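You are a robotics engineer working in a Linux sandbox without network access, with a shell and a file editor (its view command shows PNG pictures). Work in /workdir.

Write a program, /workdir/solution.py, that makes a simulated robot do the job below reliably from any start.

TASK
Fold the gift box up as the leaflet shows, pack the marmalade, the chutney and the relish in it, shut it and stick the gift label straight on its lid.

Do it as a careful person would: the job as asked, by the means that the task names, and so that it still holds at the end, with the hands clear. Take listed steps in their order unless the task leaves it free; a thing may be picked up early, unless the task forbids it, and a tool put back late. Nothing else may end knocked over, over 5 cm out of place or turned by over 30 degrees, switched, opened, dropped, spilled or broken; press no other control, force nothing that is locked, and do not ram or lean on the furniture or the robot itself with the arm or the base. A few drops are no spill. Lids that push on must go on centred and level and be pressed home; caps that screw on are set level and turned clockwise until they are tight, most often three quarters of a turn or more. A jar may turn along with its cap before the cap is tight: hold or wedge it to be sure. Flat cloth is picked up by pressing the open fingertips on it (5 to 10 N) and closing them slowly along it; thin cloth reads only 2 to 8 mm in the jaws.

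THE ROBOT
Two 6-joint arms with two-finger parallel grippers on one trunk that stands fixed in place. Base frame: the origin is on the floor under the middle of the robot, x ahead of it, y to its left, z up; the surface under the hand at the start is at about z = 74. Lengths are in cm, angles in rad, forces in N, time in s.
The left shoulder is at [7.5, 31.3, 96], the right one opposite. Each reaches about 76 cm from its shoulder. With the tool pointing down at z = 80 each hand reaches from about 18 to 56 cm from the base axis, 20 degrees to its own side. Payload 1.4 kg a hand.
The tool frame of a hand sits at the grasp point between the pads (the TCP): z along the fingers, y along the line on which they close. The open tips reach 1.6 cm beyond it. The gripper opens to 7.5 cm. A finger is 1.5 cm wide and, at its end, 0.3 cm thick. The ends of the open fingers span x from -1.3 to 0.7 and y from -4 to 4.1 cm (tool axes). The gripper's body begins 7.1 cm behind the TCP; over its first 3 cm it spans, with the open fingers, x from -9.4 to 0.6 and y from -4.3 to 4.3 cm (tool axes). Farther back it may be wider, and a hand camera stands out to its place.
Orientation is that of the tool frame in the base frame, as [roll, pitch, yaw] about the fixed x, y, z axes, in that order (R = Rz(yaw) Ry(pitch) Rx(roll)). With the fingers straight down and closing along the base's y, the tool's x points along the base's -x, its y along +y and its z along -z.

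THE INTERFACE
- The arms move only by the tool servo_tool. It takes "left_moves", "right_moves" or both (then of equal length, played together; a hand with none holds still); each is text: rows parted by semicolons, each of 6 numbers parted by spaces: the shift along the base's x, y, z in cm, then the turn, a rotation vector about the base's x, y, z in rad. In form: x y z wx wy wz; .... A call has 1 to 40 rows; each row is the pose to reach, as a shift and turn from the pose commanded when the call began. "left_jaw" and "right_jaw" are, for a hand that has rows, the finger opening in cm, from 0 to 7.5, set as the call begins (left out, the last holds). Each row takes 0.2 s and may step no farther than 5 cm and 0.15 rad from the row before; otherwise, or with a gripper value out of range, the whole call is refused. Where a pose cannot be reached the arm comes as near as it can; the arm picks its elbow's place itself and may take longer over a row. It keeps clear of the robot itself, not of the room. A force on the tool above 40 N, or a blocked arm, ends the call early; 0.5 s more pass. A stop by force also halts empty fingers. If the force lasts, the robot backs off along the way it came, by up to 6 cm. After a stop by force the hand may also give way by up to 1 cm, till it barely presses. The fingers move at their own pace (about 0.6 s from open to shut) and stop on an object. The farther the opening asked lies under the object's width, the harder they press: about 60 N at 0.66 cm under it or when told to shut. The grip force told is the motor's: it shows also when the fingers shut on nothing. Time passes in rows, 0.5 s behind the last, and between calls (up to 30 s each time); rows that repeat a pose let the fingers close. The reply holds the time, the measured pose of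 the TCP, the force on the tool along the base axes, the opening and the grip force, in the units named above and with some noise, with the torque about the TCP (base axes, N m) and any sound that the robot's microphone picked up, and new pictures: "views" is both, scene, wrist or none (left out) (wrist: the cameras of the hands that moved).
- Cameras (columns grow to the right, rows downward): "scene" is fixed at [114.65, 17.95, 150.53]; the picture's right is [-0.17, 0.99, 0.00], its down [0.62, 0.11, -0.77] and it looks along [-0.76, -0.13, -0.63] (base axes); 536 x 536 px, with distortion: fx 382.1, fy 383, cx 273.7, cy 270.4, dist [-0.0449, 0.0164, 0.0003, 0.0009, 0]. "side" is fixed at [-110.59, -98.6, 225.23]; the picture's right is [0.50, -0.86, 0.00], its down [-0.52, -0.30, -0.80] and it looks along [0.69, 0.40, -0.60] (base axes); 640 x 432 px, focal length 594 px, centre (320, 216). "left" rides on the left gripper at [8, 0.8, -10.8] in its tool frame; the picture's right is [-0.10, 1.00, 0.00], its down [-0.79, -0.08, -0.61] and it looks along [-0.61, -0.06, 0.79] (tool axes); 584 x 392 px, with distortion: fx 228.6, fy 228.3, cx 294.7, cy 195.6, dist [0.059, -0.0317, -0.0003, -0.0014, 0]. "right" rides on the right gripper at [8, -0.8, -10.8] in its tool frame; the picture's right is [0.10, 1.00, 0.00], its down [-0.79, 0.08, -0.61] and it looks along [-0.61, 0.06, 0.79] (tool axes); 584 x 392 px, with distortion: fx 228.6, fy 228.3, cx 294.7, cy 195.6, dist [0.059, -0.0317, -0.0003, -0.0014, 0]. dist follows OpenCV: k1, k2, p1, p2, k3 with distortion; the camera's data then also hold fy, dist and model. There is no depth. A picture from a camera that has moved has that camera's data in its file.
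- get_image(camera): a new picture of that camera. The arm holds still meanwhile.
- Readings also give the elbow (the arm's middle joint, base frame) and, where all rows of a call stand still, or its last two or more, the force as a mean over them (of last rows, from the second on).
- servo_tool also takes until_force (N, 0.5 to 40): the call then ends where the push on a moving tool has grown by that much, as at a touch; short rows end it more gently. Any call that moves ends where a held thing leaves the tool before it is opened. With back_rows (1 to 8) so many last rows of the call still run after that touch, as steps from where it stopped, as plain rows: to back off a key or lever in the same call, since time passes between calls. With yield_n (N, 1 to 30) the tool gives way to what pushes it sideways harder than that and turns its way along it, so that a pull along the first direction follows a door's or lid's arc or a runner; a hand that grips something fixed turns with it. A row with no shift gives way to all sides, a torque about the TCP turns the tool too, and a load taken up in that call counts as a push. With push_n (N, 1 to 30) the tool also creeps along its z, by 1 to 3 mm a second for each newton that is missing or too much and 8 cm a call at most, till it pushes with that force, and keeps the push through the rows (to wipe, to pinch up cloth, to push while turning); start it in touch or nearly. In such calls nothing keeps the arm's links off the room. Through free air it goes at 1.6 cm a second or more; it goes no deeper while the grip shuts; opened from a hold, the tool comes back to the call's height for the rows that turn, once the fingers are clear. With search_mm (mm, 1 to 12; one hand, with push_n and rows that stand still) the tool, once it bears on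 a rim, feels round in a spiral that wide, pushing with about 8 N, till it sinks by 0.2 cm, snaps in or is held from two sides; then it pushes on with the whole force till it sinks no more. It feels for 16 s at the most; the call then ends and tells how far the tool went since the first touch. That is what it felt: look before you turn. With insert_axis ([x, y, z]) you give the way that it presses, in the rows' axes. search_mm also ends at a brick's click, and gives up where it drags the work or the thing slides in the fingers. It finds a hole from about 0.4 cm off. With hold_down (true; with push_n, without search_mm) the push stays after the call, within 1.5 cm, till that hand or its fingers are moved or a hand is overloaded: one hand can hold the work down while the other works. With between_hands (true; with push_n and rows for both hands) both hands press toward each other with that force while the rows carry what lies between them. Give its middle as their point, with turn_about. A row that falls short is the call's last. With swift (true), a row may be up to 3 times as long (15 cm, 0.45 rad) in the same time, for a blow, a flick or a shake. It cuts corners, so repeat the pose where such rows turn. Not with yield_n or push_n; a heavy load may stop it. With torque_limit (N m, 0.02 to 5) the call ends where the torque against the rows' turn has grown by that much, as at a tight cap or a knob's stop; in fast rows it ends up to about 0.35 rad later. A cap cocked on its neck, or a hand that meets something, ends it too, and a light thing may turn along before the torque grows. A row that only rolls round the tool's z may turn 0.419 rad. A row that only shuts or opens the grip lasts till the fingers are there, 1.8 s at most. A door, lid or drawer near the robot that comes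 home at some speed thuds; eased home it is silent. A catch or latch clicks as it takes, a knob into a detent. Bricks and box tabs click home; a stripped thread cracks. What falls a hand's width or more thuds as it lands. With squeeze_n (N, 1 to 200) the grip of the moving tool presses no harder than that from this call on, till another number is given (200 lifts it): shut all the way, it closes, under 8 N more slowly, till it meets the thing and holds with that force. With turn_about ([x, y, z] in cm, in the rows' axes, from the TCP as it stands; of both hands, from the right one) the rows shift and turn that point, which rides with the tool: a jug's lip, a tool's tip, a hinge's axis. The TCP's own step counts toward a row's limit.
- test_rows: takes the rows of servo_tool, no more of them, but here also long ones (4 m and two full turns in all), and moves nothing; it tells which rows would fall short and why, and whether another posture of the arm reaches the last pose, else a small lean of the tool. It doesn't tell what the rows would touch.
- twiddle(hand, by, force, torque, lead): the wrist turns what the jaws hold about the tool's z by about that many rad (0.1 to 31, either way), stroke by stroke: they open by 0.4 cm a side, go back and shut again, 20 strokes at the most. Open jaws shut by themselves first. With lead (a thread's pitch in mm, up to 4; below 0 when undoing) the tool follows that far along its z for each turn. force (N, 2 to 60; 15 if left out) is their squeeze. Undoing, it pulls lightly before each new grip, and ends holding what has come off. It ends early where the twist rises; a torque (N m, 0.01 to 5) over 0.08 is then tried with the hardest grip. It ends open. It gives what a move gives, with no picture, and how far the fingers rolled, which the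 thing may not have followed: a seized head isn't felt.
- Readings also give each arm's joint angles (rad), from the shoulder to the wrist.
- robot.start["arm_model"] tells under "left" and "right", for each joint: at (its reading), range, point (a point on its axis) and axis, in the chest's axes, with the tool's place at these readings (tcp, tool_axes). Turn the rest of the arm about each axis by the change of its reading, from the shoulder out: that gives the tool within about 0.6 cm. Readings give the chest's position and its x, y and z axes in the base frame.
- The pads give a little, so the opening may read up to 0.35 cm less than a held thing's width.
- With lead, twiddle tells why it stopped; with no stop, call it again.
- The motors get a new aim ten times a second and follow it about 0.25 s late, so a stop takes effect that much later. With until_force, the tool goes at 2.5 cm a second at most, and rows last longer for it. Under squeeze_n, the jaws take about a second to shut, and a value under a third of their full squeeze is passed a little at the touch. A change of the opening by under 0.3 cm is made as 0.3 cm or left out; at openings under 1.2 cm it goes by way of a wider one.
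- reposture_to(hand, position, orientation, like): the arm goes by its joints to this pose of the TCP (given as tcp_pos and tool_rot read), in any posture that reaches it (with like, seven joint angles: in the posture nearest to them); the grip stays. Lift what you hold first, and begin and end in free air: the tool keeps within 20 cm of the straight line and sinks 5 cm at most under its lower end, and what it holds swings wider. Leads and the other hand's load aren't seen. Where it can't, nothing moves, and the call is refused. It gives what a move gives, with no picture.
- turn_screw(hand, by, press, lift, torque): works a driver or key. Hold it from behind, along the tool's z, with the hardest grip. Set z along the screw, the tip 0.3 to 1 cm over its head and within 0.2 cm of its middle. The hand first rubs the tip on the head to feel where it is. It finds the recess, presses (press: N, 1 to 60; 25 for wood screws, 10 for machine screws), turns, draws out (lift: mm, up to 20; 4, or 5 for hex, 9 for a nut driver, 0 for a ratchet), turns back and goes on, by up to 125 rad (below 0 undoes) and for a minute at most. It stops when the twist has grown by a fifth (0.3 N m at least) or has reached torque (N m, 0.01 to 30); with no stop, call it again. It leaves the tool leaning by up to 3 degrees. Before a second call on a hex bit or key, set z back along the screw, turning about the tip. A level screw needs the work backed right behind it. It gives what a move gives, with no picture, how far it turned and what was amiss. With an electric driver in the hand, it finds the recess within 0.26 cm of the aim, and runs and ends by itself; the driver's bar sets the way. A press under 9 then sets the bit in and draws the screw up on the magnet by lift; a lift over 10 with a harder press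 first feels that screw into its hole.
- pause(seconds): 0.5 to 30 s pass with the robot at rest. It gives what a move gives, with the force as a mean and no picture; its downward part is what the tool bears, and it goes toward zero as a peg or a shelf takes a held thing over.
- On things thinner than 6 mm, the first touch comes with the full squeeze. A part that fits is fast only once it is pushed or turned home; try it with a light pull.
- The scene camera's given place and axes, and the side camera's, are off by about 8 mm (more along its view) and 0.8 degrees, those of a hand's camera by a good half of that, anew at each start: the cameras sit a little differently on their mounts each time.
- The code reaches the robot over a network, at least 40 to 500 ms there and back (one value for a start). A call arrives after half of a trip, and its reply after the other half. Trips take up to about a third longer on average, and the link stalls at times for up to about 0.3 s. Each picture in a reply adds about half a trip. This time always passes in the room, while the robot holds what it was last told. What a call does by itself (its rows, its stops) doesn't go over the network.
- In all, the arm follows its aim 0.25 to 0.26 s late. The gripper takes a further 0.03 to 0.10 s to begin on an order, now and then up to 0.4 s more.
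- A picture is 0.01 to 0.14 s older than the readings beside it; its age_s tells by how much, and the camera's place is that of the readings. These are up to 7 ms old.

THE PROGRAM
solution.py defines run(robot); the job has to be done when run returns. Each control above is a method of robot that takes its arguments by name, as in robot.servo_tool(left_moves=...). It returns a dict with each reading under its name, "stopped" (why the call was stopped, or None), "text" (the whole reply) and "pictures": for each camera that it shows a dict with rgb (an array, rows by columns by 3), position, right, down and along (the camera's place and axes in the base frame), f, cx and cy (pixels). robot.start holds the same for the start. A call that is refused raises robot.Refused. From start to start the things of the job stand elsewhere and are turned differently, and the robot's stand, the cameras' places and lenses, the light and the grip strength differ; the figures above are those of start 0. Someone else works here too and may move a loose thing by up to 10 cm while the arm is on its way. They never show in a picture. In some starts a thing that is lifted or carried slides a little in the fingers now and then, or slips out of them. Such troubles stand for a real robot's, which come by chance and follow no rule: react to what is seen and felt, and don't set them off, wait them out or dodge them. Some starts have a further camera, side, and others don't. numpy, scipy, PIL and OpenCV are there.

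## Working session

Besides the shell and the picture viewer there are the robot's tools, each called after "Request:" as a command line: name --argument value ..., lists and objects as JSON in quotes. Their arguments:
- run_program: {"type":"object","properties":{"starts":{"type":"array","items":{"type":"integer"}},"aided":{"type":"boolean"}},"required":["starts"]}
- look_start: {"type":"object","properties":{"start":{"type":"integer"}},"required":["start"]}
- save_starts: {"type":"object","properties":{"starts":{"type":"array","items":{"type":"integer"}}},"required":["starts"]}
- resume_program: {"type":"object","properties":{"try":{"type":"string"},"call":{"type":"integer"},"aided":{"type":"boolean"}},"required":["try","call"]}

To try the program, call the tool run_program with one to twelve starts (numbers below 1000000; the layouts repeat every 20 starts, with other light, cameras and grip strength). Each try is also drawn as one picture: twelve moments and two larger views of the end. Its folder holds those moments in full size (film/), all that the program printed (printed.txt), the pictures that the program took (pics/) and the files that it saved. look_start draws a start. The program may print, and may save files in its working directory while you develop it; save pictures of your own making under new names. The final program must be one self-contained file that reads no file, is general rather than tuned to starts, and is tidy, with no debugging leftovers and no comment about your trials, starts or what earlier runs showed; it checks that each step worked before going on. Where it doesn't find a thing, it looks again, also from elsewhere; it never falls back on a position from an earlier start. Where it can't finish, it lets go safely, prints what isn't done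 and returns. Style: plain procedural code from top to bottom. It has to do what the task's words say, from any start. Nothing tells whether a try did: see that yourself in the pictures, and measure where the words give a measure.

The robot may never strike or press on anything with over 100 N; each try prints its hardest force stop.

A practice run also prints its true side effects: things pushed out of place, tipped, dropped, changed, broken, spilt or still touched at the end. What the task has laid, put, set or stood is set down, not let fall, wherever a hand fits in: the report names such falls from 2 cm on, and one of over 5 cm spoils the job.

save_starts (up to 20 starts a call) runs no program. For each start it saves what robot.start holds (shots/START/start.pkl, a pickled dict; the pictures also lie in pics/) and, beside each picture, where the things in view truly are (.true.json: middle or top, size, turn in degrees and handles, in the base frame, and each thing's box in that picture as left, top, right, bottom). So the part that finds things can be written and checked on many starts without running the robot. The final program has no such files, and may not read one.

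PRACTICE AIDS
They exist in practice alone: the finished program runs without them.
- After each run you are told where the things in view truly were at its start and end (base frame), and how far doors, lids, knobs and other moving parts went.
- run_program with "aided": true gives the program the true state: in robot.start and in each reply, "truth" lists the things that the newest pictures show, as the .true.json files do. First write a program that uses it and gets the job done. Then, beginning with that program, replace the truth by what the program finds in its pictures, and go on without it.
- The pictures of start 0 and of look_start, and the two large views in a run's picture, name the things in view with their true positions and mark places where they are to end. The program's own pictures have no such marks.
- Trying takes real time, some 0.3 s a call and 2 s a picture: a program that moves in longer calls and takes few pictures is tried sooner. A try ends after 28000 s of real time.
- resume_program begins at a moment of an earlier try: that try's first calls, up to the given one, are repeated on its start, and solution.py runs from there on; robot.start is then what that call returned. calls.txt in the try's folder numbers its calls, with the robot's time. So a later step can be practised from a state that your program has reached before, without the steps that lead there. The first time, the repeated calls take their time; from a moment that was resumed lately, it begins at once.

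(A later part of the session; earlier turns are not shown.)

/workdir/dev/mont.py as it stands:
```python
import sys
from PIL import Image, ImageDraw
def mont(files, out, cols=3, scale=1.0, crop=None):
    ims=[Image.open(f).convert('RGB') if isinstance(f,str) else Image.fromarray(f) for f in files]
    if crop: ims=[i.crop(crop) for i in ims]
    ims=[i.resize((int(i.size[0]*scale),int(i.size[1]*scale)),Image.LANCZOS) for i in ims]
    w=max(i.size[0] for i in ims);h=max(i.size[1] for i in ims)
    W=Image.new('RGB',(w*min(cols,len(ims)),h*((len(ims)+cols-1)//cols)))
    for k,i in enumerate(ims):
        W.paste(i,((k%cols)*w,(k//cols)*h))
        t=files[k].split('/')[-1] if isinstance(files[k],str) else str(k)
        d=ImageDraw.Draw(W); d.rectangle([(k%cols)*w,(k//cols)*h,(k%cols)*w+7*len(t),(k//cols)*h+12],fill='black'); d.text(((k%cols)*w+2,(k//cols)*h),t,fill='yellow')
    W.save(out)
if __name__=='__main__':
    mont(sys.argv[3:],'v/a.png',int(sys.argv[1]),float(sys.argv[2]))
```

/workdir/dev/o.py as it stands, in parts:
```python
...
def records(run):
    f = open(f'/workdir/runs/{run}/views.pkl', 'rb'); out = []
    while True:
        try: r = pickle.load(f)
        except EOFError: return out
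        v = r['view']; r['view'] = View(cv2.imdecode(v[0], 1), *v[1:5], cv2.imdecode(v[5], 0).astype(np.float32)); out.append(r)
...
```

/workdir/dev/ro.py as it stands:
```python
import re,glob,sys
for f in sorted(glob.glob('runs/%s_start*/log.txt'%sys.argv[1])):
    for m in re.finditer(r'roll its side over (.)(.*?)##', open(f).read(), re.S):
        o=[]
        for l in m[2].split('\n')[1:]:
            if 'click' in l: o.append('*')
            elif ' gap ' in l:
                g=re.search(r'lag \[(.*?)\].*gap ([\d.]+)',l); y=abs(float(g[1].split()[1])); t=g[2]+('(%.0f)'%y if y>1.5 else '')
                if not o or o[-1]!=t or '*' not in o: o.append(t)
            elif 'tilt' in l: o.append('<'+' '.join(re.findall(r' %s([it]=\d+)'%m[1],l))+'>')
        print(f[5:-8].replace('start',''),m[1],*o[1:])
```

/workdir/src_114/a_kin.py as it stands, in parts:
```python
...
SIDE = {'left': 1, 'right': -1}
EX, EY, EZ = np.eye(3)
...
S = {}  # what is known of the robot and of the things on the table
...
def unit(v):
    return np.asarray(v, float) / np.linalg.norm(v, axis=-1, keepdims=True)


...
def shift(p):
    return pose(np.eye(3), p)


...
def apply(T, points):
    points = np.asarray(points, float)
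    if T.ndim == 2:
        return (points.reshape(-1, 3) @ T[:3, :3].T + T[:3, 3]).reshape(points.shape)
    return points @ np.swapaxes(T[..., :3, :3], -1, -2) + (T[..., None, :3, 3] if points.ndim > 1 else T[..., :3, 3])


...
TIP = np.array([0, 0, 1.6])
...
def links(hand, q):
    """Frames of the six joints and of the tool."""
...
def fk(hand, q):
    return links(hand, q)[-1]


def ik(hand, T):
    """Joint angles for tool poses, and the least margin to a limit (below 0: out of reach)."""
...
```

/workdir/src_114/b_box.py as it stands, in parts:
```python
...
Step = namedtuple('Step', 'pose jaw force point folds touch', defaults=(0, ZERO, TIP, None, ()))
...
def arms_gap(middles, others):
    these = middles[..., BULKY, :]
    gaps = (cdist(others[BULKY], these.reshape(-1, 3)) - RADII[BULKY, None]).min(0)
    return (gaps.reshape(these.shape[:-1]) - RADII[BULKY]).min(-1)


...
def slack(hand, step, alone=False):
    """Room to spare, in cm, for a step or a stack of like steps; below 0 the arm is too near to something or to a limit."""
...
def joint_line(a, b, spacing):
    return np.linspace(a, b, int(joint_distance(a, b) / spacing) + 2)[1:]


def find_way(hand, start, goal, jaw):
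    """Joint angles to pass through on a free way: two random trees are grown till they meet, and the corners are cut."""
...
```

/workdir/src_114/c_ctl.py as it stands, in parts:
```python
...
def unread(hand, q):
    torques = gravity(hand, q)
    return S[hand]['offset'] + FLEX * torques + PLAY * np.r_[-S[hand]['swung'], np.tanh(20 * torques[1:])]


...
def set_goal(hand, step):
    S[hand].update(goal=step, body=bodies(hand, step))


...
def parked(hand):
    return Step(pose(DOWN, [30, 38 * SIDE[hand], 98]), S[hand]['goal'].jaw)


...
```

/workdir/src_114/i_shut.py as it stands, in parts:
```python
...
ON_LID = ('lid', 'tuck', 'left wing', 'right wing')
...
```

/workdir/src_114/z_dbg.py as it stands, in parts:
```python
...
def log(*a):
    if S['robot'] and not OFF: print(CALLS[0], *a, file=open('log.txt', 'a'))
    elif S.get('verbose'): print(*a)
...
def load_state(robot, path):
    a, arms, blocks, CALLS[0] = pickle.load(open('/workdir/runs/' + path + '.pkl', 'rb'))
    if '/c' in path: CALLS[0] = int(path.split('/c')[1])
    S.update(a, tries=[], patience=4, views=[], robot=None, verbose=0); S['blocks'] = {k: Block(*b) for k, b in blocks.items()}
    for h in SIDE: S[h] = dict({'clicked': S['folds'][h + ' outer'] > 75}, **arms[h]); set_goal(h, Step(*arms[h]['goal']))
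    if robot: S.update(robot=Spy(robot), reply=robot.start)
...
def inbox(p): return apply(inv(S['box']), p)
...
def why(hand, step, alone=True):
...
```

```bash
cd /workdir && ./lg 114 57 170 | grep -v glance | grep -n '' | sed -n '/raise_side/,$p' | cut -d: -f2- | awk '/##|!!|tilt/ || NR>60' | tail -62
```

```text
270 ## 511s raise_side l 
281 38 -12 0 (-0.1 -0.1 0) li=21(11) lo=76(-0) lt=4(-0) tilt 0
293 ## > q0.55 38 -12 -0 (0.0 -0.1 -0) li=19(11) lo=42(37)
293 ## 557s close_side l 
314 38 -12 0 (-0.1 -0.3 0) back=84(90) lid=-39(7) tilt 0
320 ## > q0.61 38 -13 -0 (0.1 -0.5 -0) back=84(90) li=24(19) lo=38(42) rbe=95(90) rfe=88(92) TRUE rbe=88
324 38 -12 0 (-0.2 0.2 0) lbe=90(85) li=39(24) lo=90(38) lt=91(0) rbe=89(95) tilt 0
329 !! heard: click, click
335 !! heard: click, click
337 38 -13 1 (-0.3 -0.2 1) lbe=90(85) li=86(24) lo=90(38) lt=94(0) rbe=101(95) rfe=108(88) tilt 3
348 ## > q0.54 38 -14 2 (-0.2 -0.9 2) back=91(84) lw=4(0) rbe=88(95) rfe=93(88)
348 ## 670s raise_side r 
359 38 -14 3 (-0.2 -0.1 1) ri=36(14) ro=62(0) rt=5(0) tilt 0
371 ## > q0.54 38 -14 2 (-0.0 -0.1 0) lw=0(4) ri=29(14) ro=32(37)
371 ## 720s close_side r 
383 ## > q0.58 38 -14 2 (0.1 -0.0 -0) tuck=-4(-0)
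387 38 -14 4 (-0.1 0.1 2) ri=114(28) ro=90(32) rt=20(0) tilt 0
391 !! stopped in row 10 (left hand): the force on the tool passed its limit at 40 [0.37 0.29 0. 1.71 0.85 1.5 0.41]
393 ## 765s TROUBLE a move ended early: stopped in row 10 (left hand): the force on the tool passed its limit at 40 N (the readings are from after the stop); the commande
403 ## > q0.55 43 -3 3 (5.9 10.8 1) lid=-19(-15) rbe=75(89) rfe=84(91) ri=64(28) ro=52(32) rt=38(0) tuck=-0(-4) TRUE ri=70 off 0.4 0.0 -0.4
403 ## 774s close_side r 
415 ## > q0.48 43 -3 3 (-0.0 -0.1 -0) lid=-14(-19) rbe=70(75) rfe=72(84) tuck=-6(-0) TRUE off 0.4 0.2 -0.9
418 43 -3 4 (-0.4 -0.2 1) rbe=89(70) rfe=90(72) ri=99(63) ro=86(51) rt=43(39) tilt 0
425 at [1.22 -7.15 5.78] lag [-1.22 -2.81 -0.44] rot [-11. 2. 2.] F [-6. -7. 12.] gap 0.93 56.1
426 at [3.39 -3.61 6.46] lag [-3.39 -6.35 -1.12] rot [-19. 8. 2.] F [-6. -5. 14.] gap 0.99 56.1
427 at [-0.09 -9.82 5.45] lag [0.09 -0.35 0.19] rot [-0. -0. -1.] F [3. 2. -2.] gap 1.41 1.6
428 at [-0.13 -9.82 5.44] lag [0.13 -0.14 0.2 ] rot [0. -0. -0.] F [3. 3. 0.] gap 0.8 56.1
429 at [1.44 -6.14 4.97] lag [-1.44 -3.82 0.37] rot [-13. 2. 2.] F [-4. -6. 12.] gap 0.94 56.3
430 at [2.9 -3.22 5.29] lag [-2.9 -6.74 0.05] rot [-21. 6. 2.] F [-7. -6. 15.] gap 1.12 55.6
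431 at [-0.03 -9.86 5.46] lag [0.03 -0.31 0.18] rot [-1. -0. -1.] F [5. 3. -1.] gap 1.39 0.9
432 at [-0.54 -10.16 5.26] lag [0.54 0.2 0.38] rot [1. -1. -0.] F [3. 2. -1.] gap 0.82 55.7
433 at [0.78 -6.47 4.09] lag [-0.78 -3.49 1.25] rot [-13. 1. 2.] F [-4. -5. 13.] gap 0.94 55.6
434 at [2.89 -2.55 3.9 ] lag [-2.89 -7.41 1.44] rot [-24. 5. 3.] F [-5. -6. 14.] gap 1.02 56.4
435 at [-0.27 -9.88 5.34] lag [0.27 -0.29 0.3 ] rot [-0. -1. -1.] F [4. 3. -2.] gap 1.3 2.6
436 at [-0.2 -9.93 5.29] lag [0.2 -0.03 0.35] rot [0. -0. -0.] F [5. 3. -1.] gap 0.82 56.2
437 at [-1.39 -6.88 1.91] lag [1.39 -3.08 3.43] rot [-13. -5. 3.] F [-4. -7. 11.] gap 0.93 55.8
438 at [0.49 -2.51 1.74] lag [-0.49 -7.45 3.6 ] rot [-26. -3. 3.] F [-2. -7. 15.] gap 0.98 56.2
439 at [-0.27 -9.93 5.3 ] lag [0.27 -0.24 0.34] rot [-0. -1. -1.] F [4. 3. -2.] gap 1.3 1.4
440 at [-0.2 -9.93 5.29] lag [0.2 -0.03 0.35] rot [0. -0. -0.] F [3. 1. 0.] gap 0.83 55.7
441 at [-1.67 -6.95 1.63] lag [1.67 -3.01 3.71] rot [-12. -6. 3.] F [-4. -5. 11.] gap 0.91 55.5
442 at [0.05 -3.03 1.52] lag [-0.05 -6.93 3.82] rot [-26. -4. 3.] F [-2. -7. 16.] gap 0.96 55.6
443 at [-0.27 -9.94 5.32] lag [0.27 -0.23 0.32] rot [-0. -1. -1.] F [4. 3. -2.] gap 1.42 0.9
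444 at [-0.13 -9.88 5.34] lag [0.13 -0.08 0.3 ] rot [0. -0. -0.] F [3. 2. -2.] gap 0.85 36.8
445 at [-2.05 -7.44 1.55] lag [2.05 -2.52 3.79] rot [-12. -6. 3.] F [-5. -6. 12.] gap 0.96 42.9
446 at [-0.51 -3.18 1.44] lag [0.51 -6.78 3.9 ] rot [-24. -5. 2.] F [-4. -8. 16.] gap 1.06 48.8
447 !! stopped in row 2 (right hand): the force on the tool passed its limit at 51 [0.67 0.78 0. 1.62 0.49 1.92 0.6 ]
449 ## 878s TROUBLE a move ended early: stopped in row 2 (right hand): the force on the tool passed its limit at 51 N (the readings are from after the stop); the commande
458 ## > q0.02 46 -4 6 (2.3 -1.6 3) back=96(91) front=79(89) lo=68(90) lid=25(-14) rfe=52(72) ri=70(63) ro=36(51) rt=48(39) TRUE front=88 rfe=89 ro=88 back=90 ri=100 lo=9
465 ## > q0.06 50 10 18 (6.8 12.3 15) back=79(91) front=65(89) rbe=62(70) rfe=51(72) ri=59(63) ro=44(51) rt=35(39) tuck=21(-6) TRUE front=88 rfe=89 ro=88 ri=114 rbe=89 ti
472 ## > q0.03 62 -8 -22 (17.9 -6.4 -25) back=105(91) front=76(89) lw=-21(0) lid=5(-14) ri=59(63) ro=40(51) rt=35(39) rw=-57(-3) tuck=0(-6) TRUE front=88 rfe=89 ro=88 bac
479 ## > q0.02 59 -6 -10 (15.8 -4.3 -12) back=106(91) front=80(89) lw=-20(0) lid=0(-14) rbe=53(70) ri=58(63) ro=66(51) rt=34(39) tuck=0(-6) TRUE front=88 rfe=89 ro=88 bac
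481 {'reposture_to': (53, 93), 'servo_tool': (257, 2233), 'left': (43, 53), 'right': (41, 50), 'scene': (55, 83), 'side': (32, 37)}
```

```bash
cd /workdir && ./lg 114 57 170 | awk '$1>=371 && $1<=424'; sed -n '384,394p' runs/114_start57/calls.txt | tr '\n' ';'; ls runs/114_start57/film | tr '\n' ' '; python3 dev/ro.py 114 2>&1 | cut -c1-160
```

```text
371 ## > q0.54 38 -14 2 (-0.0 -0.1 0) lw=0(4) ri=29(14) ro=32(37)
371 ## 720s close_side r 
371 take the box l 1.81 (0.0 9.5 3.4 z+4-0-8 x-8-0-4)
375 glance 0.49 [0.02 0.03]
377 wall at [0.09 9.38 3.59] lag [-0.09 0.11 -0.15] rot [-0. 0. 0.] F [1. -1. 2.] gap 0.9 37.4
383 ## > q0.58 38 -14 2 (0.1 -0.0 -0) tuck=-4(-0)
383 roll its side over r 0.82 (0.0 -13.8 6.3 z+4+6-6 x-8+3-3)
386 at [-0.16 -9.79 3.41] lag [0.16 -0.43 0.23] rot [-1. -1. 0.] F [-1. -2. 4.] gap 4.43 0.5
387 38 -14 4 (-0.1 0.1 2) ri=114(28) ro=90(32) rt=20(0) tilt 0
388 at [-0.18 -9.81 3.4 ] lag [0.18 -0.15 0.44] rot [-0. -0. -0.] F [1. 2. -6.] gap 0.83 38.9
391 !! stopped in row 10 (left hand): the force on the tool passed its limit at 40 [0.37 0.29 0. 1.71 0.85 1.5 0.41]
393 ## 765s TROUBLE a move ended early: stopped in row 10 (left hand): the force on the tool passed its limit at 40 N (the readings are from after the stop); the commande
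403 ## > q0.55 43 -3 3 (5.9 10.8 1) lid=-19(-15) rbe=75(89) rfe=84(91) ri=64(28) ro=52(32) rt=38(0) tuck=-0(-4) TRUE ri=70 off 0.4 0.0 -0.4
403 ## 774s close_side r 
403 take the box l 1.48 (-0.0 9.5 3.4 z+4-0-8 x-8-0-4)
407 glance 0.48 [0.05 0.04]
409 wall at [0.08 9.36 3.51] lag [-0.08 0.13 -0.07] rot [0. 1. 0.] F [0. 0. 2.] gap 0.9 35.2
415 ## > q0.48 43 -3 3 (-0.0 -0.1 -0) lid=-14(-19) rbe=70(75) rfe=72(84) tuck=-6(-0) TRUE off 0.4 0.2 -0.9
415 roll its side over r 1.45 (0.0 -13.8 5.3 z+4+6-6 x-8+3-3)
417 at [-0.69 -10.23 2.89] lag [0.69 0.01 0.75] rot [-0. -2. -1.] F [-3. -3. 2.] gap 4.38 0.2
418 43 -3 4 (-0.4 -0.2 1) rbe=89(70) rfe=90(72) ri=99(63) ro=86(51) rt=43(39) tilt 0
419 at [-0.65 -10.12 3.05] lag [0.65 0.16 0.79] rot [0. -2. -0.] F [0. 2. -3.] gap 0.82 51.0
423 at [-0.02 -10.22 5.51] lag [0.02 0.05 0.13] rot [0. -0. 0.] F [0. 1. -4.] gap 1.44 1.6
424 at [-0.05 -10.05 5.48] lag [0.05 0.09 0.16] rot [0. -0. -0.] F [4. 2. -2.] gap 0.82 53.5
384 742.9 s servo_tool;385 751.6 s servo_tool;386 754.9 s servo_tool;387 755.0 s get_image;388 757.3 s servo_tool;389 758.8 s servo_tool;390 760.2 s servo_tool;391 763.0 s servo_tool;392 763.9 s reposture_to;393 764.8 s reposture_to;394 767.1 s servo_tool;00_0s.png 01_78s.png 02_177s.png 03_292s.png 04_411s.png 05_483s.png 06_606s.png 07_700s.png 08_755s.png 09_790s.png 10_899s.png 11_935s.png 114_45 l <i=34 t=98> 1.82 1.59 1.46 * 1.2 1.57 1.38 0.88 1.14 1.33 <i=86 t=94>
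114_45 r <i=39 t=91> 1.81 1.56 1.39 0.97(2) * 1.47(4) 1.4 0.88 1.12 1.5 <i=86 t=94>
114_47 l <i=74 t=55> 0.8 1.44 0.83 1.22 1.5 1.25 0.83 1.22 1.47 1.41 0.83 1.25 1.5 1.44 0.86 1.28 1.54 1.41 0.83 1.28 1.54 1.44 0.8 1.25 1.54 1.38 0.83 1.31 * 1
114_47 r <i=35 t=98> 1.95 1.47 1.28 0.96(2) * 1.5(3) 1.44 0.9 1.12(2) 1.5(2) <i=86 t=94>
114_49 l <i=32 t=99> 1.85 1.62 1.42 1.48 1.42 * 1.27 0.87 * 1.31 1.53 1.4 0.87 1.25 1.46 <i=86 t=94>
114_49 r <i=31 t=99> 1.85 1.5 1.27 0.92(3) * 1.29(5) 1.31 0.88 1.12(2) 1.52(2) <i=86 t=94>
114_50 r <i=68 t=64> 0.86 1.46 0.86 * 1.25 1.43 1.38 0.86 1.27 1.53 <i=86 t=94>
114_50 l <i=40 t=93> 1.87 1.4 0.83 * 1.07(2) 1.38(2) 1.43 0.88 1.12(2) 1.51(2) <i=86 t=94>
114_51 l <i=112 t=22> 0.83 1.44 0.86 1.31 1.63 1.44 0.83 * 1.31 1.57 1.41 0.86 * 1.31 1.57 <i=86 t=94>
114_51 r <i=36 t=97> 1.86 1.22 1.22 0.93(3) * 1.25(5) 1.54 0.9 1.15(2) 1.57(2) <i=86 t=94>
114_52 l <i=60 t=66> 0.83 1.27 0.86 * 1.3 1.59 1.4 0.83 * 1.27 1.48 <i=87 t=94>
114_52 r <i=33 t=99> 1.9 1.48 1.3 0.91(3) * 1.25(5) 1.35 0.88 1.12(2) 1.59(2) <i=86 t=94>
114_53 l <i=77 t=52> 0.85 1.45 0.85 1.17 1.33 1.31 0.83 1.24 1.5 1.43 0.85 1.2 1.4 1.22 0.85 1.27 1.54 1.38 0.83 * 1.24 1.5 1.38 0.87 1.17 1.31 <i=86 t=94>
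114_53 r <i=32 t=99> 1.91 1.54 1.36 0.94(3) * 1.38(4) 1.36 0.85 1.13(2) 1.54(2) <i=86 t=94>
114_54 l <i=49 t=86> 1.84 1.6 1.36 1.04 * 1.28 1.4 0.88 * 1.2 1.44 <i=86 t=94>
114_54 r <i=48 t=87> 2.0 1.52 1.32 * 1.4(2) 1.28(5) 1.36 0.84 * 1.2(2) 1.64(2) <i=86 t=94>
114_57 l <i=39 t=91> 1.68 1.5 1.31 1.42 * 1.5 1.39 0.9 * 1.25 1.57 <i=86 t=94>
114_57 r <i=114 t=20> 0.83
114_57 r <i=99 t=43> 0.82 1.44 0.82 0.93(3) 0.99(6) 1.41 0.8 0.94(4) 1.12(7) 1.39 0.82 0.94(3) 1.02(7) 1.3 0.82 0.93(3) 0.98(7) 1.3 0.83 0.91(3) 0.96(7) 1.42 0.
114_59 l <i=68 t=65> 0.8 1.44 0.88 1.23 1.5 1.44 0.84 1.19 1.4 1.36 0.84 1.29 1.5 1.4 0.84 1.23 1.44 1.44 0.8 1.23 1.4 1.36 0.84 1.29 1.5 1.44 0.8 1.23 1.47 1.4
114_59 l <i=92> 0.84 1.26 0.8 1.23 1.44 1.4 0.84 1.23 1.44 1.4 0.84 * 1.19 1.44 1.4 0.84 1.15 1.36 <i=91 t=90>
114_59 r <i=32 t=98> 1.85 1.5 1.33 0.94(3) * 1.44(4) 1.4 0.88 1.12(2) 1.57(2) <i=86 t=94>
```

View /workdir/runs/114_start57/film.png

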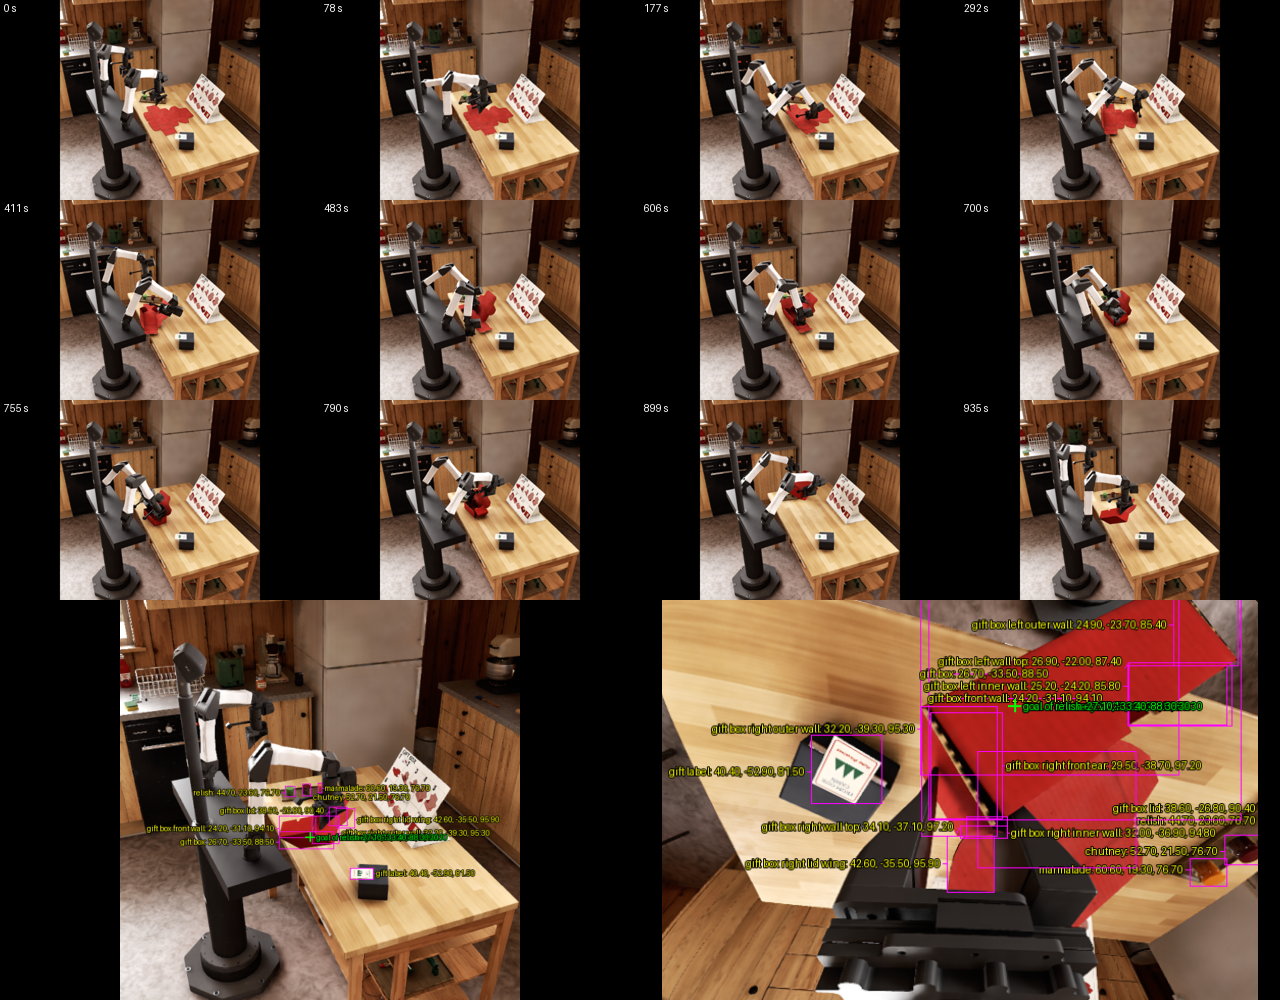

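```bash
cd /workdir && cat > dev/rs3.py <<'E'
import sys, glob, re
for b in sys.argv[1:]:
  for f in sorted(glob.glob('runs/%s_start*/log.txt' % b)):
    L = [re.sub(' +', ' ', l).replace('[ ', '[') for l in open(f)]; n = 0
    for i, l in enumerate(L):
        m = re.search(r's raise_side (\w)', l)
        if not m: continue
        h = m[1]; n += 1; blk = L[i + 1:i + 12]; j = next(k for k, x in enumerate(blk) if '> q' in x); blk = blk[:j + 1]
        at = next((x for x in blk if ' at [' in x), ''); tr = next((x for x in blk if 'tilt' in x), ''); pl = next((x for x in blk if 'raise its' in x), '')
        print(f[5:-8].replace('_start', '_'), n, h, *re.findall(r'z\S+ x[-+\d]+', pl)[:1], *re.findall(r'lag (\[.*?\])', at), *re.findall(r'F (\[.*?\])', at), *re.findall(r'\(\S+ \S+ \S+\)', tr), *re.findall(h + r'(?:[iot]|[fb]e)=\S+', tr), '->', *re.findall(h + r'[io]=\d+', blk[-1]))
E
python3 dev/rs3.py 113 114 | sort -k2,2 -s
```

```text
113_26 1 l z+7-1-6 x-1-9-0 [-0.13 0.06 -0.08] [3. -3. -1.] (-0.2 0.0 1) (93) li=21(11) lo=70(-0) lfe=90(93) li=21(11) lo=70(-0) -> li=21 lo=44
113_28 1 l z+6-2-6 x-2-9-0 [0.15 0.1 0.09] [3. -3. -1.] (-0.1 0.0 0) li=21(15) lo=72(-0) -> li=20 lo=44
113_29 1 l z+7-1-6 x-1-9-0 [0.24 0.18 0.24] [4. -2. -3.] (-0.1 -0.1 -0) li=14(10) lo=71(-0) -> li=15 lo=44
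113_32 1 l z+6-1-7 x-1-9-0 [0.03 0.05 0.07] [3. -3. -1.] (-0.2 -0.0 -0) li=27(13) lo=69(0) -> li=26 lo=45
113_35 1 l z+6-3-6 x-4-8-0 [0.29 -0.02 0.35] [2. -3. -2.] (0.0 -0.1 0) li=16(11) lo=72(0) -> li=16 lo=45
113_36 1 l z+6-2-6 x-2-9-0 [0.07 0.11 0.22] [3. -3. -1.] (-0.2 -0.1 0) li=25(12) lo=73(-0) -> li=24 lo=45
113_37 1 l z+6-3-6 x-4-8-0 [0.27 -0.01 0.37] [1. -4. -2.] (-0.2 -0.1 1) li=19(13) lo=74(-0) -> li=19 lo=44
113_38 1 l z+7-2-6 x-2-9-0 [0.13 0. 0.64] [4. -4. -2.] (-0.1 -0.0 1) (75) lfe=89(73) li=22(14) lbe=80(75) lfe=89(73) li=22(14) lo=74(0) -> li=21 lo=45
113_40 1 l z+6-2-7 x-4-8-0 [0.2 0.12 -0.04] [2. -3. -1.] (-0.0 -0.1 0) -> lo=0
113_42 1 r z+6+3-6 x-4+8-0 [-0.4 -0.26 -0.27] [3. 2. -1.] (0.4 0.1 1) ri=-1(12) ro=79(-0) -> ro=50
113_43 1 l z+7-1-6 x-1-9-0 [-0. 0.14 0.37] [5. -1. -2.] (-0.1 -0.1 -0) li=20(12) lo=72(-0) -> li=19
113_44 1 l z+6-2-7 x-4-8-0 [2.23 0.24 1.55] [1. -2. -1.] (0.1 -0.2 -0) (9) lo=30(-0) lt=14(-0) li=85(9) lo=30(-0) lt=14(-0) -> li=43 lo=18
114_45 1 l z+6-2-6 x-2-9-0 [0.02 0.06 0.06] [3. -2. -1.] (-0.1 0.1 0) (11) lo=71(-0) lt=4(-0) li=20(11) lo=71(-0) lt=4(-0) -> li=19
114_47 1 l z+6-1-7 x-1-9-0 [0.04 0.33 0.01] [5. -4. -2.] (-0.1 -0.0 1) -> lo=0
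114_49 1 l z+6-2-7 x-4-8-0 [-0.03 0.4 -0.36] [1. -4. 1.] (-0.2 0.1 -0) (69) lbe=90(73) lfe=88(83) (13) lo=79(-0) rfe=90(94) lbe=90(73) lfe=88(83) li=9(13) lo=79(-0) -> lo=44
114_50 1 r z+7+1-6 x-1+9-0 [0.36 -0.06 0.59] [4. 2. -2.] (-0.1 0.0 0) ri=18(14) ro=73(-0) ->
114_51 1 l z+7-1-6 x-1-9-0 [0.19 0.13 0.29] [3. -3. -1.] (-0.2 0.0 -0) (16) lo=70(-0) lt=4(-0) li=25(16) lo=70(-0) lt=4(-0) -> lo=43
114_52 1 l z+6-2-7 x-4-8-0 [-0.27 0.23 -0.28] [4. -3. -1.] (0.0 0.1 -0) lo=78(-0) -> lo=45
114_53 1 l z+6-3-6 x-4-8-0 [0.07 -0.03 0.11] [3. -3. -1.] (-0.1 -0.1 -0) (13) lo=72(0) lt=4(0) li=23(13) lo=72(0) lt=4(0) -> li=20
114_54 1 l z+7-0-6 x-0-9-0 [-0.38 -0.2 -0.21] [5. -1. -2.] (0.0 -0.1 0) (14) lo=60(-0) lt=6(0) li=35(14) lo=60(-0) lt=6(0) -> li=27 lo=33
114_57 1 l z+6-3-6 x-4-8-0 [0.1 -0.06 0.4 ] [2. -3. -1.] (-0.1 -0.1 0) (11) lo=76(-0) lt=4(-0) li=21(11) lo=76(-0) lt=4(-0) -> li=19 lo=42
114_59 1 l z+6-2-7 x-2-9-0 [-0.23 0.15 -0.29] [3. -3. -1.] (-0.1 0.0 0) li=20(14) lo=72(0) -> lo=42
113_26 2 r z+7+1-6 x-1+9-0 [0.08 0.07 0.2 ] [5. 3. -2.] (-0.0 0.1 1) (90) lt=83(90) rfe=94(98) rfe=94(98) ri=24(14) ro=67(-0) -> ri=22 ro=43
113_28 2 r z+7+0-6 x-0+9-0 [0.05 -0.04 0.15] [3. 2. -2.] (-0.1 0.1 0) (13) ro=68(-0) rt=5(0) ri=25(13) ro=68(-0) rt=5(0) -> ri=24
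113_29 2 r z+6+2-7 x-2+9-0 [-0.11 -0.16 0.04] [3. 3. -2.] (-0.2 0.1 0) (91) ri=30(13) ro=71(-0) rfe=87(91) ri=30(13) ro=71(-0) -> ri=27 ro=44
113_32 2 r z+7+1-6 x-1+9-0 [0.09 -0.17 0.16] [2. 2. -2.] (-0.1 0.1 -0) (90) lt=79(90) rfe=92(96) rfe=92(96) ri=33(12) ro=68(0) -> ri=31
113_35 2 r z+6+2-7 x-2+9-0 [0.12 -0.05 0.12] [2. 1. -2.] (0.0 -0.1 -0) ri=21(12) ro=72(0) -> ri=20 ro=43
113_36 2 r z+6+3-6 x-4+8-0 [0.12 -0.11 0.05] [3. 2. -2.] (-0.2 0.1 0) (90) lt=78(90) ri=24(14) ri=24(14) ro=75(-0) -> ri=22 ro=45
113_37 2 r z+6-0-7 x-0+9-0 [-0.63 0.1 -0.54] [3. -0. -1.] (-0.1 -0.1 0) (90) lt=82(90) rfe=87(91) (12) ro=59(0) rt=7(0) rfe=87(91) ri=42(12) ro=59(0) rt=7(0) -> ri=37 ro=36
113_38 2 r z+7+1-6 x-1+9-0 [-0.09 0.04 -0.09] [-0. 1. -2.] (-0.1 -0.0 0) (92) ri=23(13) ro=69(-0) rfe=89(92) ri=23(13) ro=69(-0) -> ri=20 ro=43
113_40 2 l z+6-2-7 x-4-8-0 [0.22 0.25 0.06] [2. -4. -2.] (-0.0 -0.1 0) li=41(15) -> li=40 lo=0
113_42 2 l z+7-0-6 x-0-9-0 [0.02 0.05 0.2 ] [5. -3. -2.] (0.1 -0.2 -0) (11) lo=67(-0) lt=5(-0) li=18(11) lo=67(-0) lt=5(-0) -> li=18
113_43 2 r z+6+2-7 x-4+8-0 [0.08 -0.08 0.21] [3. 3. -2.] (-0.2 -0.1 -0) (98) ri=22(12) ro=73(0) rfe=94(98) ri=22(12) ro=73(0) rt=8(0) -> ri=25 ro=45
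113_44 2 r z+6-0-7 x-0+9-0 [-0.45 -0.19 -0.35] [5. 1. -2.] (-0.1 -0.1 1) (90) lt=85(90) ri=30(15) ri=30(15) ro=68(-0) -> ri=30
114_45 2 r z+7+1-6 x-1+9-0 [-0.02 -0.08 0.12] [3. 3. -1.] (-0.0 0.1 1) (14) ro=69(0) rt=4(0) ri=23(14) ro=69(0) rt=4(0) -> ri=19
114_47 2 l z+6-1-7 x-1-9-0 [0.07 0.17 0.12] [4. -3. -1.] (-0.1 0.1 1) (14) lo=72(0) lt=4(0) li=21(14) lo=72(0) lt=4(0) -> li=21
114_49 2 r z+6+3-6 x-4+8-0 [-0.02 -0.22 -0.22] [1. 3. 0.] (-0.2 0.1 0) (94) ri=6(13) ro=78(-0) rfe=90(94) ri=6(13) ro=78(-0) -> ro=42
114_50 2 l z+6-2-7 x-2-9-0 [0.16 0.19 0.23] [2. -3. -1.] (-0.1 0.0 -0) (84) li=22(14) lo=75(0) lbe=88(84) li=22(14) lo=75(0) lt=4(0) -> li=24
114_51 2 r z+6+2-6 x-2+9-0 [0.14 -0.36 0.09] [2. 3. -2.] (-0.2 0.1 -0) (83) rfe=88(92) ri=21(13) rbe=88(83) rfe=88(92) ri=21(13) ro=76(-0) rt=4(0) -> ri=19 ro=41
114_52 2 r z+6+2-6 x-2+9-0 [0.15 -0. 0.31] [3. 3. -2.] (-0.1 0.1 0) (10) ro=76(-0) rt=4(-0) ri=17(10) ro=76(-0) rt=4(-0) -> ri=17
114_53 2 r z+7+1-6 x-1+9-0 [0.15 -0.13 0.21] [3. 2. -2.] (-0.1 -0.0 -0) ri=20(14) ro=73(0) -> ri=19 ro=41
114_54 2 r z+6+2-7 x-2+9-0 [0.1 -0.14 0.06] [1. 4. -2.] (-0.1 0.1 0) (94) ri=26(12) ro=72(0) rfe=88(94) ri=26(12) ro=72(0) rt=5(0) -> ri=25
114_57 2 r z+7-0-6 x-0+9-0 [-0.3 0.18 -0.19] [-2. 1. 0.] (-0.2 -0.1 1) (14) ro=62(0) rt=5(0) ri=36(14) ro=62(0) rt=5(0) -> ri=29 ro=32
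114_59 2 r z+6+2-7 x-4+8-0 [-0.26 -0.1 -0.26] [4. 2. 0.] (-0.0 0.0 0) rfe=90(95) ro=76(0) -> ro=41
113_40 3 l z+6-2-7 x-4-8-0 [0.2 0.29 0.02] [3. -4. -2.] (-0.0 -0.1 0) -> lo=3
114_47 3 r z+7+2-6 x-2+9-0 [0.17 0.08 0.21] [2. 3. -3.] (-0.2 0.2 1) (90) lt=79(90) rfe=92(96) rfe=92(96) ri=20(13) ro=70(-0) -> ri=19
113_40 4 r z+6+2-7 x-2+9-0 [0.1 -0.18 0. ] [4. 1. -2.] (0.1 -0.1 -0) (90) lt=78(90) rfe=90(95) (13) ro=73(-0) rt=4(0) rfe=90(95) ri=26(13) ro=73(-0) rt=4(0) -> ri=25 ro=44
```

```bash
cd /workdir && ls runs/114_start57 | tr '\n' ' '; cat > /tmp/t.py <<'E'
import sys; sys.path.insert(0, '/workdir')
exec(open('dev/o.py').read())
load_state(None, '114_start57/c367'); R = records('114_start57'); r = [r for r in R if r['call'] == 387][0]
S['box'] = r['box']; S['folds'] = r['folds']; print(r['q'], {k: round(v) for k, v in S['folds'].items() if k in ON_LID})
for h in SIDE: set_goal(h, Step(fk(h, r['q'][h]), 3.5))
T = S['left']['goal'].pose; print('start', why('left', Step(T, 3.5), False), arms_gap(S['left']['body'][0], S['right']['body'][0]))
ends = np.array([shift(far * unit(up * EZ - T[:3, 2])) @ T for far in (4, 8) for up in (0, 0.5, 3)]); room = slack('left', Step(ends, 3.5)); print(room); T = ends[np.argmax(np.minimum(room, .2))]
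q0 = ik('left', T)[0]; way = [q0] + find_way('left', q0, ik('left', parked('left').pose)[0], 3.5)
for a, b in zip(way, way[1:]):
    for q in joint_line(a, b, 5): print(q, inbox(apply(fk('left', q), TIP)), why('left', Step(fk('left', q), 3.5), False))
q = np.array([0.37, .29, 1.71, .85, 1.5, .41]); q = q + unread('left', q); print('stop', inbox(apply(fk('left', q), TIP)), why('left', Step(fk('left', q), 3.5), False), links('left', q)[2][:3, 3], links('right', r['q']['right'])[2][:3, 3])
for r in R:
    if r['call'] > 380 and 'jar tray' in r['truth']: print(r['call'], r['truth']['jar tray']['centre'], end=' ')
E
OMP_NUM_THREADS=1 python3 /tmp/t.py
```

```text
c112.pkl c126.pkl c144.pkl c178.pkl c196.pkl c215.pkl c233.pkl c247.pkl c266.pkl c289.pkl c344.pkl c367.pkl c399.pkl c49.pkl c67.pkl c86.pkl calls.txt film film.png log.txt pics printed.txt solution.py views.pkl {'left': array([0.92, 0.72, 1.64, 0.51, 1.96, 0.91]), 'right': array([ 0.22,  0.29,  2.41, -0.07,  1.58,  0.21])} {'lid': -15, 'tuck': -4, 'left wing': 0, 'right wing': 0}
start left inner#32 0.50 4.637269388578835
[0.79 0.86 0.92 3.48 3.78 3.71]
[0.95 0.58 1.58 0.74 1.93 0.95] [-2.43  9.7   9.79] left top#23 2.86
[0.94 0.54 1.51 0.87 1.9  0.96] [-3.03  9.98 12.76] arms#0 4.44
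[0.93 0.5  1.44 0.99 1.86 0.96] [-3.81 10.52 15.79] arms#0 6.27
[0.92 0.46 1.37 1.12 1.83 0.97] [-4.78 11.29 18.85] limit[0.9 0.5 1.4 1.1 1.8 1. ]#0 7.39
[0.92 0.42 1.31 1.24 1.79 0.98] [-5.94 12.3  21.92] limit[0.9 0.4 1.3 1.2 1.8 1. ]#0 4.87
[0.81 0.39 1.35 1.25 1.77 0.86] [-3.67 16.2  22.05] limit[0.8 0.4 1.3 1.3 1.8 0.9]#0 4.70
[0.7  0.36 1.39 1.26 1.75 0.75] [-1.91 20.22 22.17] limit[0.7 0.4 1.4 1.3 1.8 0.7]#0 4.53
[0.59 0.33 1.43 1.27 1.73 0.63] [-0.66 24.28 22.29] limit[0.6 0.3 1.4 1.3 1.7 0.6]#0 4.35
[0.48 0.3  1.47 1.28 1.71 0.52] [ 0.11 28.33 22.39] limit[0.5 0.3 1.5 1.3 1.7 0.5]#0 4.18
[0.37 0.26 1.51 1.29 1.69 0.4 ] [ 0.4  32.3  22.48] limit[0.4 0.3 1.5 1.3 1.7 0.4]#0 4.01
[0.26 0.23 1.55 1.29 1.67 0.29] [ 0.24 36.15 22.54] limit[0.3 0.2 1.5 1.3 1.7 0.3]#0 3.83
[0.15 0.2  1.59 1.3  1.65 0.17] [-0.33 39.81 22.58] limit[0.2 0.2 1.6 1.3 1.7 0.2]#0 3.66
[0.04 0.17 1.63 1.31 1.63 0.06] [-1.28 43.26 22.59] limit[0.  0.2 1.6 1.3 1.6 0.1]#0 3.49
[-0.07  0.14  1.67  1.32  1.61 -0.06] [-2.56 46.44 22.56] limit[-0.1  0.1  1.7  1.3  1.6 -0.1]#0 3.31
[-0.18  0.1   1.71  1.33  1.59 -0.17] [-4.13 49.33 22.5 ] limit[-0.2  0.1  1.7  1.3  1.6 -0.2]#0 3.14
[-0.29  0.07  1.75  1.34  1.57 -0.29] [-5.95 51.9  22.4 ] limit[-0.3  0.1  1.7  1.3  1.6 -0.3]#0 2.97
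stop [ 3.1  27.53 16.62] left wing#33 10.26 [ 15.56  26.32 120.84] [ 13.68 -27.37 121.39]
405 [50.1, 15.8, 74.6] 406 [50.1, 15.8, 74.6] 407 [50.1, 15.8, 74.6] 413 [50.1, 15.8, 74.6] 414 [50.1, 15.8, 74.6] 415 [50.1, 15.8, 74.6] 
```

```bash
cd /workdir && cat > dev/ps.py <<'E'
import sys, glob, re
rows = []
for b in sys.argv[2:]:
  for f in sorted(glob.glob('runs/%s_start*/log.txt' % b)):
    L = [re.sub(' +', ' ', l).replace('[ ', '[') for l in open(f)]; n = {}; out = []
    for i, l in enumerate(L):
        m = re.search(r's pinch_up (\w) (\w+)', l)
        if not m or m[2] not in sys.argv[1].split(','): continue
        blk = L[i + 1:i + 14]; j = next((k for k, x in enumerate(blk) if '> q' in x), 0); blk = ''.join(blk[:j + 1])
        toe = re.findall(r'toe \[(\S+) (\S+) (\S+?) ?\]', blk); g = re.findall(r'gaps (\S+) (\S+) foot (\S+)', blk); z = re.findall(r'z[-+]\d([-+]\d)', blk)
        res = re.findall(r'> q.*? %s=(-?\d+)\(' % m[2], blk); res = int(res[0]) if res else 12
        if toe and g: out.append('%s%s %s%s/%s %s>%s f%s' % ('OK ' if res >= 9 else '%d ' % abs(res) if res else '', m[1] + z[0], '', toe[-1][0], toe[-1][2], g[0][0][:3], g[0][1][:3], g[0][2]))
    if out: print(f[5:-8].replace('_start', '_'), ' | '.join(out))
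E
python3 dev/ps.py tuck 113 114; python3 dev/ps.py front 113 114
```

```text
113_26 OK l-2 0.13/0.4 6.2>5.5 f-0.10
113_28 7 l-3 0.1/-0.12 6.1>5.2 f-0.27 | OK l-3 0.11/-0.11 6.0>5.5 f-0.15
113_29 6 l-4 0./0.1 6.3>5.2 f-0.31 | OK l-4 0.18/0.09 6.0>5.4 f-0.17
113_32 7 r+3 -0.04/0.33 6.0>5.2 f-0.23 | OK r+3 0.1/0.38 6.0>5.4 f-0.18
113_35 8 r-1 0.12/-0.13 6.1>5.1 f-0.14 | OK r-1 -0.03/-0.09 6.1>5.4 f-0.31
113_36 4 l-4 0.03/0.37 6.2>5.1 f-0.02 | OK l-4 0.17/0.24 6.2>5.4 f-0.03
113_37 OK r+2 -0.11/0.06 6.2>5.4 f-0.27
113_38 8 r-1 0.18/0.15 5.9>5.1 f0.11 | OK r-1 0.02/0.26 5.8>5.5 f0.19
113_40 OK r+1 0.6/0.49 5.7>5.5 f0.67
113_42 OK r+1 0.03/0.17 6.2>5.5 f-0.29
113_43 r-1 -0.12/0.9 5.2>5.2 f0.66 | r+2 -0.22/0.8 5.2>5.1 f0.71 | r+2 -0.12/1.17 5.2>5.2 f0.92 | r+1 0.01/0.86 5.2>5.2 f0.72 | r+1 0.12/1.1 5.3>5.1 f0.69 | r-1 0.17/1.08 5.2>5.1 f1.07 | 6 r+1 0.01/0.67 6.7>5.0 f-0.23 | 5 r+0 0.21/1.22 5.2>5.2 f1.03 | 4 r+1 -0.17/0.75 5.1>5.2 f0.68 | 6 r+1 -0.15/0.25 6.3>5.1 f-0.39 | OK r-1 0.02/0.57 6.1>5.5 f0.03
113_44 5 l-2 0.22/-0.02 6.0>5.1 f-0.19 | OK l-2 0.21/-0.01 5.9>5.4 f0.05
114_45 OK l-1 -0.02/-0.13 6.3>5.5 f-0.36
114_47 OK r+2 0.11/0.2 6.1>5.5 f-0.10
114_49 4 l-4 -0.21/0.29 6.3>5.2 f-0.81 | OK l-4 -0.15/0.18 6.1>5.4 f-0.59
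114_50 l-3 0.11/0.27 6.0>5.2 f-0.16 | l-4 -0.16/0.11 6.2>5.1 f-0.39 | l-4 0.13/0.11 5.7>5.0 f0.38 | l-4 -0.14/0.01 6.3>5.1 f-0.59 | 4 l-3 0.15/0.07 5.9>5.1 f0.18 | OK l-1 -0.21/0.17 6.5>5.5 f-0.52
114_51 3 r+4 0.2/0.17 6.0>5.2 f-0.33 | 5 r+4 -0.06/0.15 5.7>5.2 f-0.39 | OK r+4 0.09/0.4 5.7>5.4 f0.06
114_52 OK r+4 0.16/0.37 5.6>5.4 f0.26
114_53 3 r+2 -0.12/0.01 6.2>5.3 f-0.41 | 7 r+2 -0.13/0.05 6.3>5.2 f-0.51 | OK r+2 -0./0.09 5.8>5.2 f0.10
114_54 OK r+1 0.07/0.22 6.3>5.1 f-0.37 | OK r+2 0./0.21 6.1>5.4 f-0.29
114_57 OK r+2 -0.21/0.32 6.3>5.4 f-0.62
114_59 OK l-2 -0.11/-0.25 6.1>5.3 f-0.53
114_61 l-4 -0.12/0.15 6.3>5.1 f-0.35 | l-4 0.09/0.01 6.0>5.1 f-0.03 | l-4 0.14/0.08 5.8>5.2 f0.36 | l-4 0.08/0.12 6.2>5.2 f-0.29 | l-3 0.09/0.16 6.2>5.2 f-0.07 | l-3 -0.14/0.05 6.2>5.0 f-0.32 | 4 l-3 -0.21/0.03 6.0>5.2 f-0.05
113_26 l-3 0.12/-0.01 6.3>5.8 f0.65 | l-4 0.11/-0.1 6.4>5.7 f0.61 | OK l-4 -0.09/-0.02 6.2>6.0 f0.75
113_28 l-1 0.07/-0.27 6.7>5.8 f0.35 | 6 l-1 0.04/-0.24 6.6>5.7 f0.32 | OK l-1 0.11/-0.52 7.3>6.0 f0.45
113_29 6 l-1 0.06/0.19 6.6>5.8 f0.31 | OK l+1 -0.07/0.15 6.5>6.0 f0.18
113_32 6 r+1 0.01/0.41 6.5>5.7 f0.24 | OK r+1 -0.14/0.42 6.5>6.0 f-0.02
113_35 7 r-2 -0.06/-0.17 6.7>5.7 f-0.05 | OK r-2 0.1/-0.19 6.5>6.0 f0.16
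113_36 6 l-3 -0.03/0.2 6.7>5.7 f-0.13 | OK l-3 -0.03/0.2 6.3>6.0 f0.17
113_37 OK r+1 0.18/0.01 6.4>6.0 f0.95
113_38 OK l-3 -0.05/-0.09 6.7>5.9 f0.78
113_40 l-4 -0.05/-0.36 6.3>5.7 f0.60 | OK l-4 -0.07/-0.35 6.3>6.0 f0.49
113_42 l-4 0.41/-0.19 6.0>5.8 f0.98 | l-4 0.47/-0.2 5.9>5.7 f1.16 | l-4 -0.2/-0.19 6.3>5.7 f0.18 | l-4 -0.09/-0.2 6.8>5.8 f-0.17 | 3 r-1 -0.12/-0.12 7.0>5.7 f-0.30 | OK r+1 -0.14/-0.13 6.7>6.0 f-0.23
113_43 l-4 0.2/-0.07 6.3>5.7 f0.65 | l-4 -0.22/-0.06 6.9>5.9 f-0.27 | l-4 -0.17/-0.01 6.3>5.8 f0.48 | l-4 0.08/-0.08 6.3>5.9 f0.58 | OK r+1 -0.03/0.33 6.7>6.0 f0.40
113_44 r+4 0.43/-0.18 6.2>5.9 f0.30 | 6 r+4 0.15/-0.18 6.4>5.8 f-0.05 | OK r+4 0.05/-0.17 6.1>6.0 f0.29 | OK r+2 0.22/-0.14 6.0>5.8 f0.60
114_45 8 l-1 0.11/-0.16 6.7>6.1 f0.25 | OK l+1 -0.02/-0.13 6.2>5.9 f0.37
114_47 5 r-1 -0.11/-0.16 6.7>5.7 f-0.12 | OK l-4 -0.18/-0.08 6.9>6.0 f0.29
114_49 4 l-1 0.05/0.28 6.5>5.8 f0.25 | OK l+1 -0.11/0.25 6.5>6.0 f0.27
114_50 l-1 -0.13/-0.1 7.0>5.9 f-0.24 | OK l+1 -0.14/-0.1 6.8>6.1 f-0.19
114_51 l-4 0.11/-0.12 6.3>5.7 f0.72 | l-4 0.15/-0.09 6.2>5.8 f0.78 | l-4 0.13/-0.24 5.9>5.7 f1.33 | l-4 -0.06/-0.24 6.2>5.7 f0.74 | OK r+1 0.16/-0.01 6.6>6.1 f0.35 | OK r+1 -0.12/0.02 6.9>6.0 f-0.11
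114_52 l-1 -0.16/0.13 6.7>5.8 f0.01 | 5 l-0 -0.01/0.17 6.5>5.6 f0.18 | OK l-2 -0.1/0.17 6.1>6.0 f0.67
114_53 5 r+1 0.04/0.03 6.7>5.9 f0.17 | OK r+1 0.09/0.01 6.6>6.0 f0.26
114_54 6 l-3 0.03/-0.11 6.6>5.9 f0.59 | OK l-3 -0.08/-0.1 6.4>6.0 f0.64
114_57 OK r+1 0.08/-0.02 6.4>6.0 f0.84
114_59 l-1 -0.15/-0.23 6.9>5.6 f-0.22 | OK l+1 0.05/-0.19 6.4>5.9 f0.24
114_61 l-4 0.05/-0.38 6.3>5.7 f0.66 | l-4 0.02/-0.34 6.7>5.7 f0.37 | r+4 -0.14/0.05 6.8>5.8 f-0.46 | OK l-2 0.19/-0.25 6.0>6.0 f0.92
```

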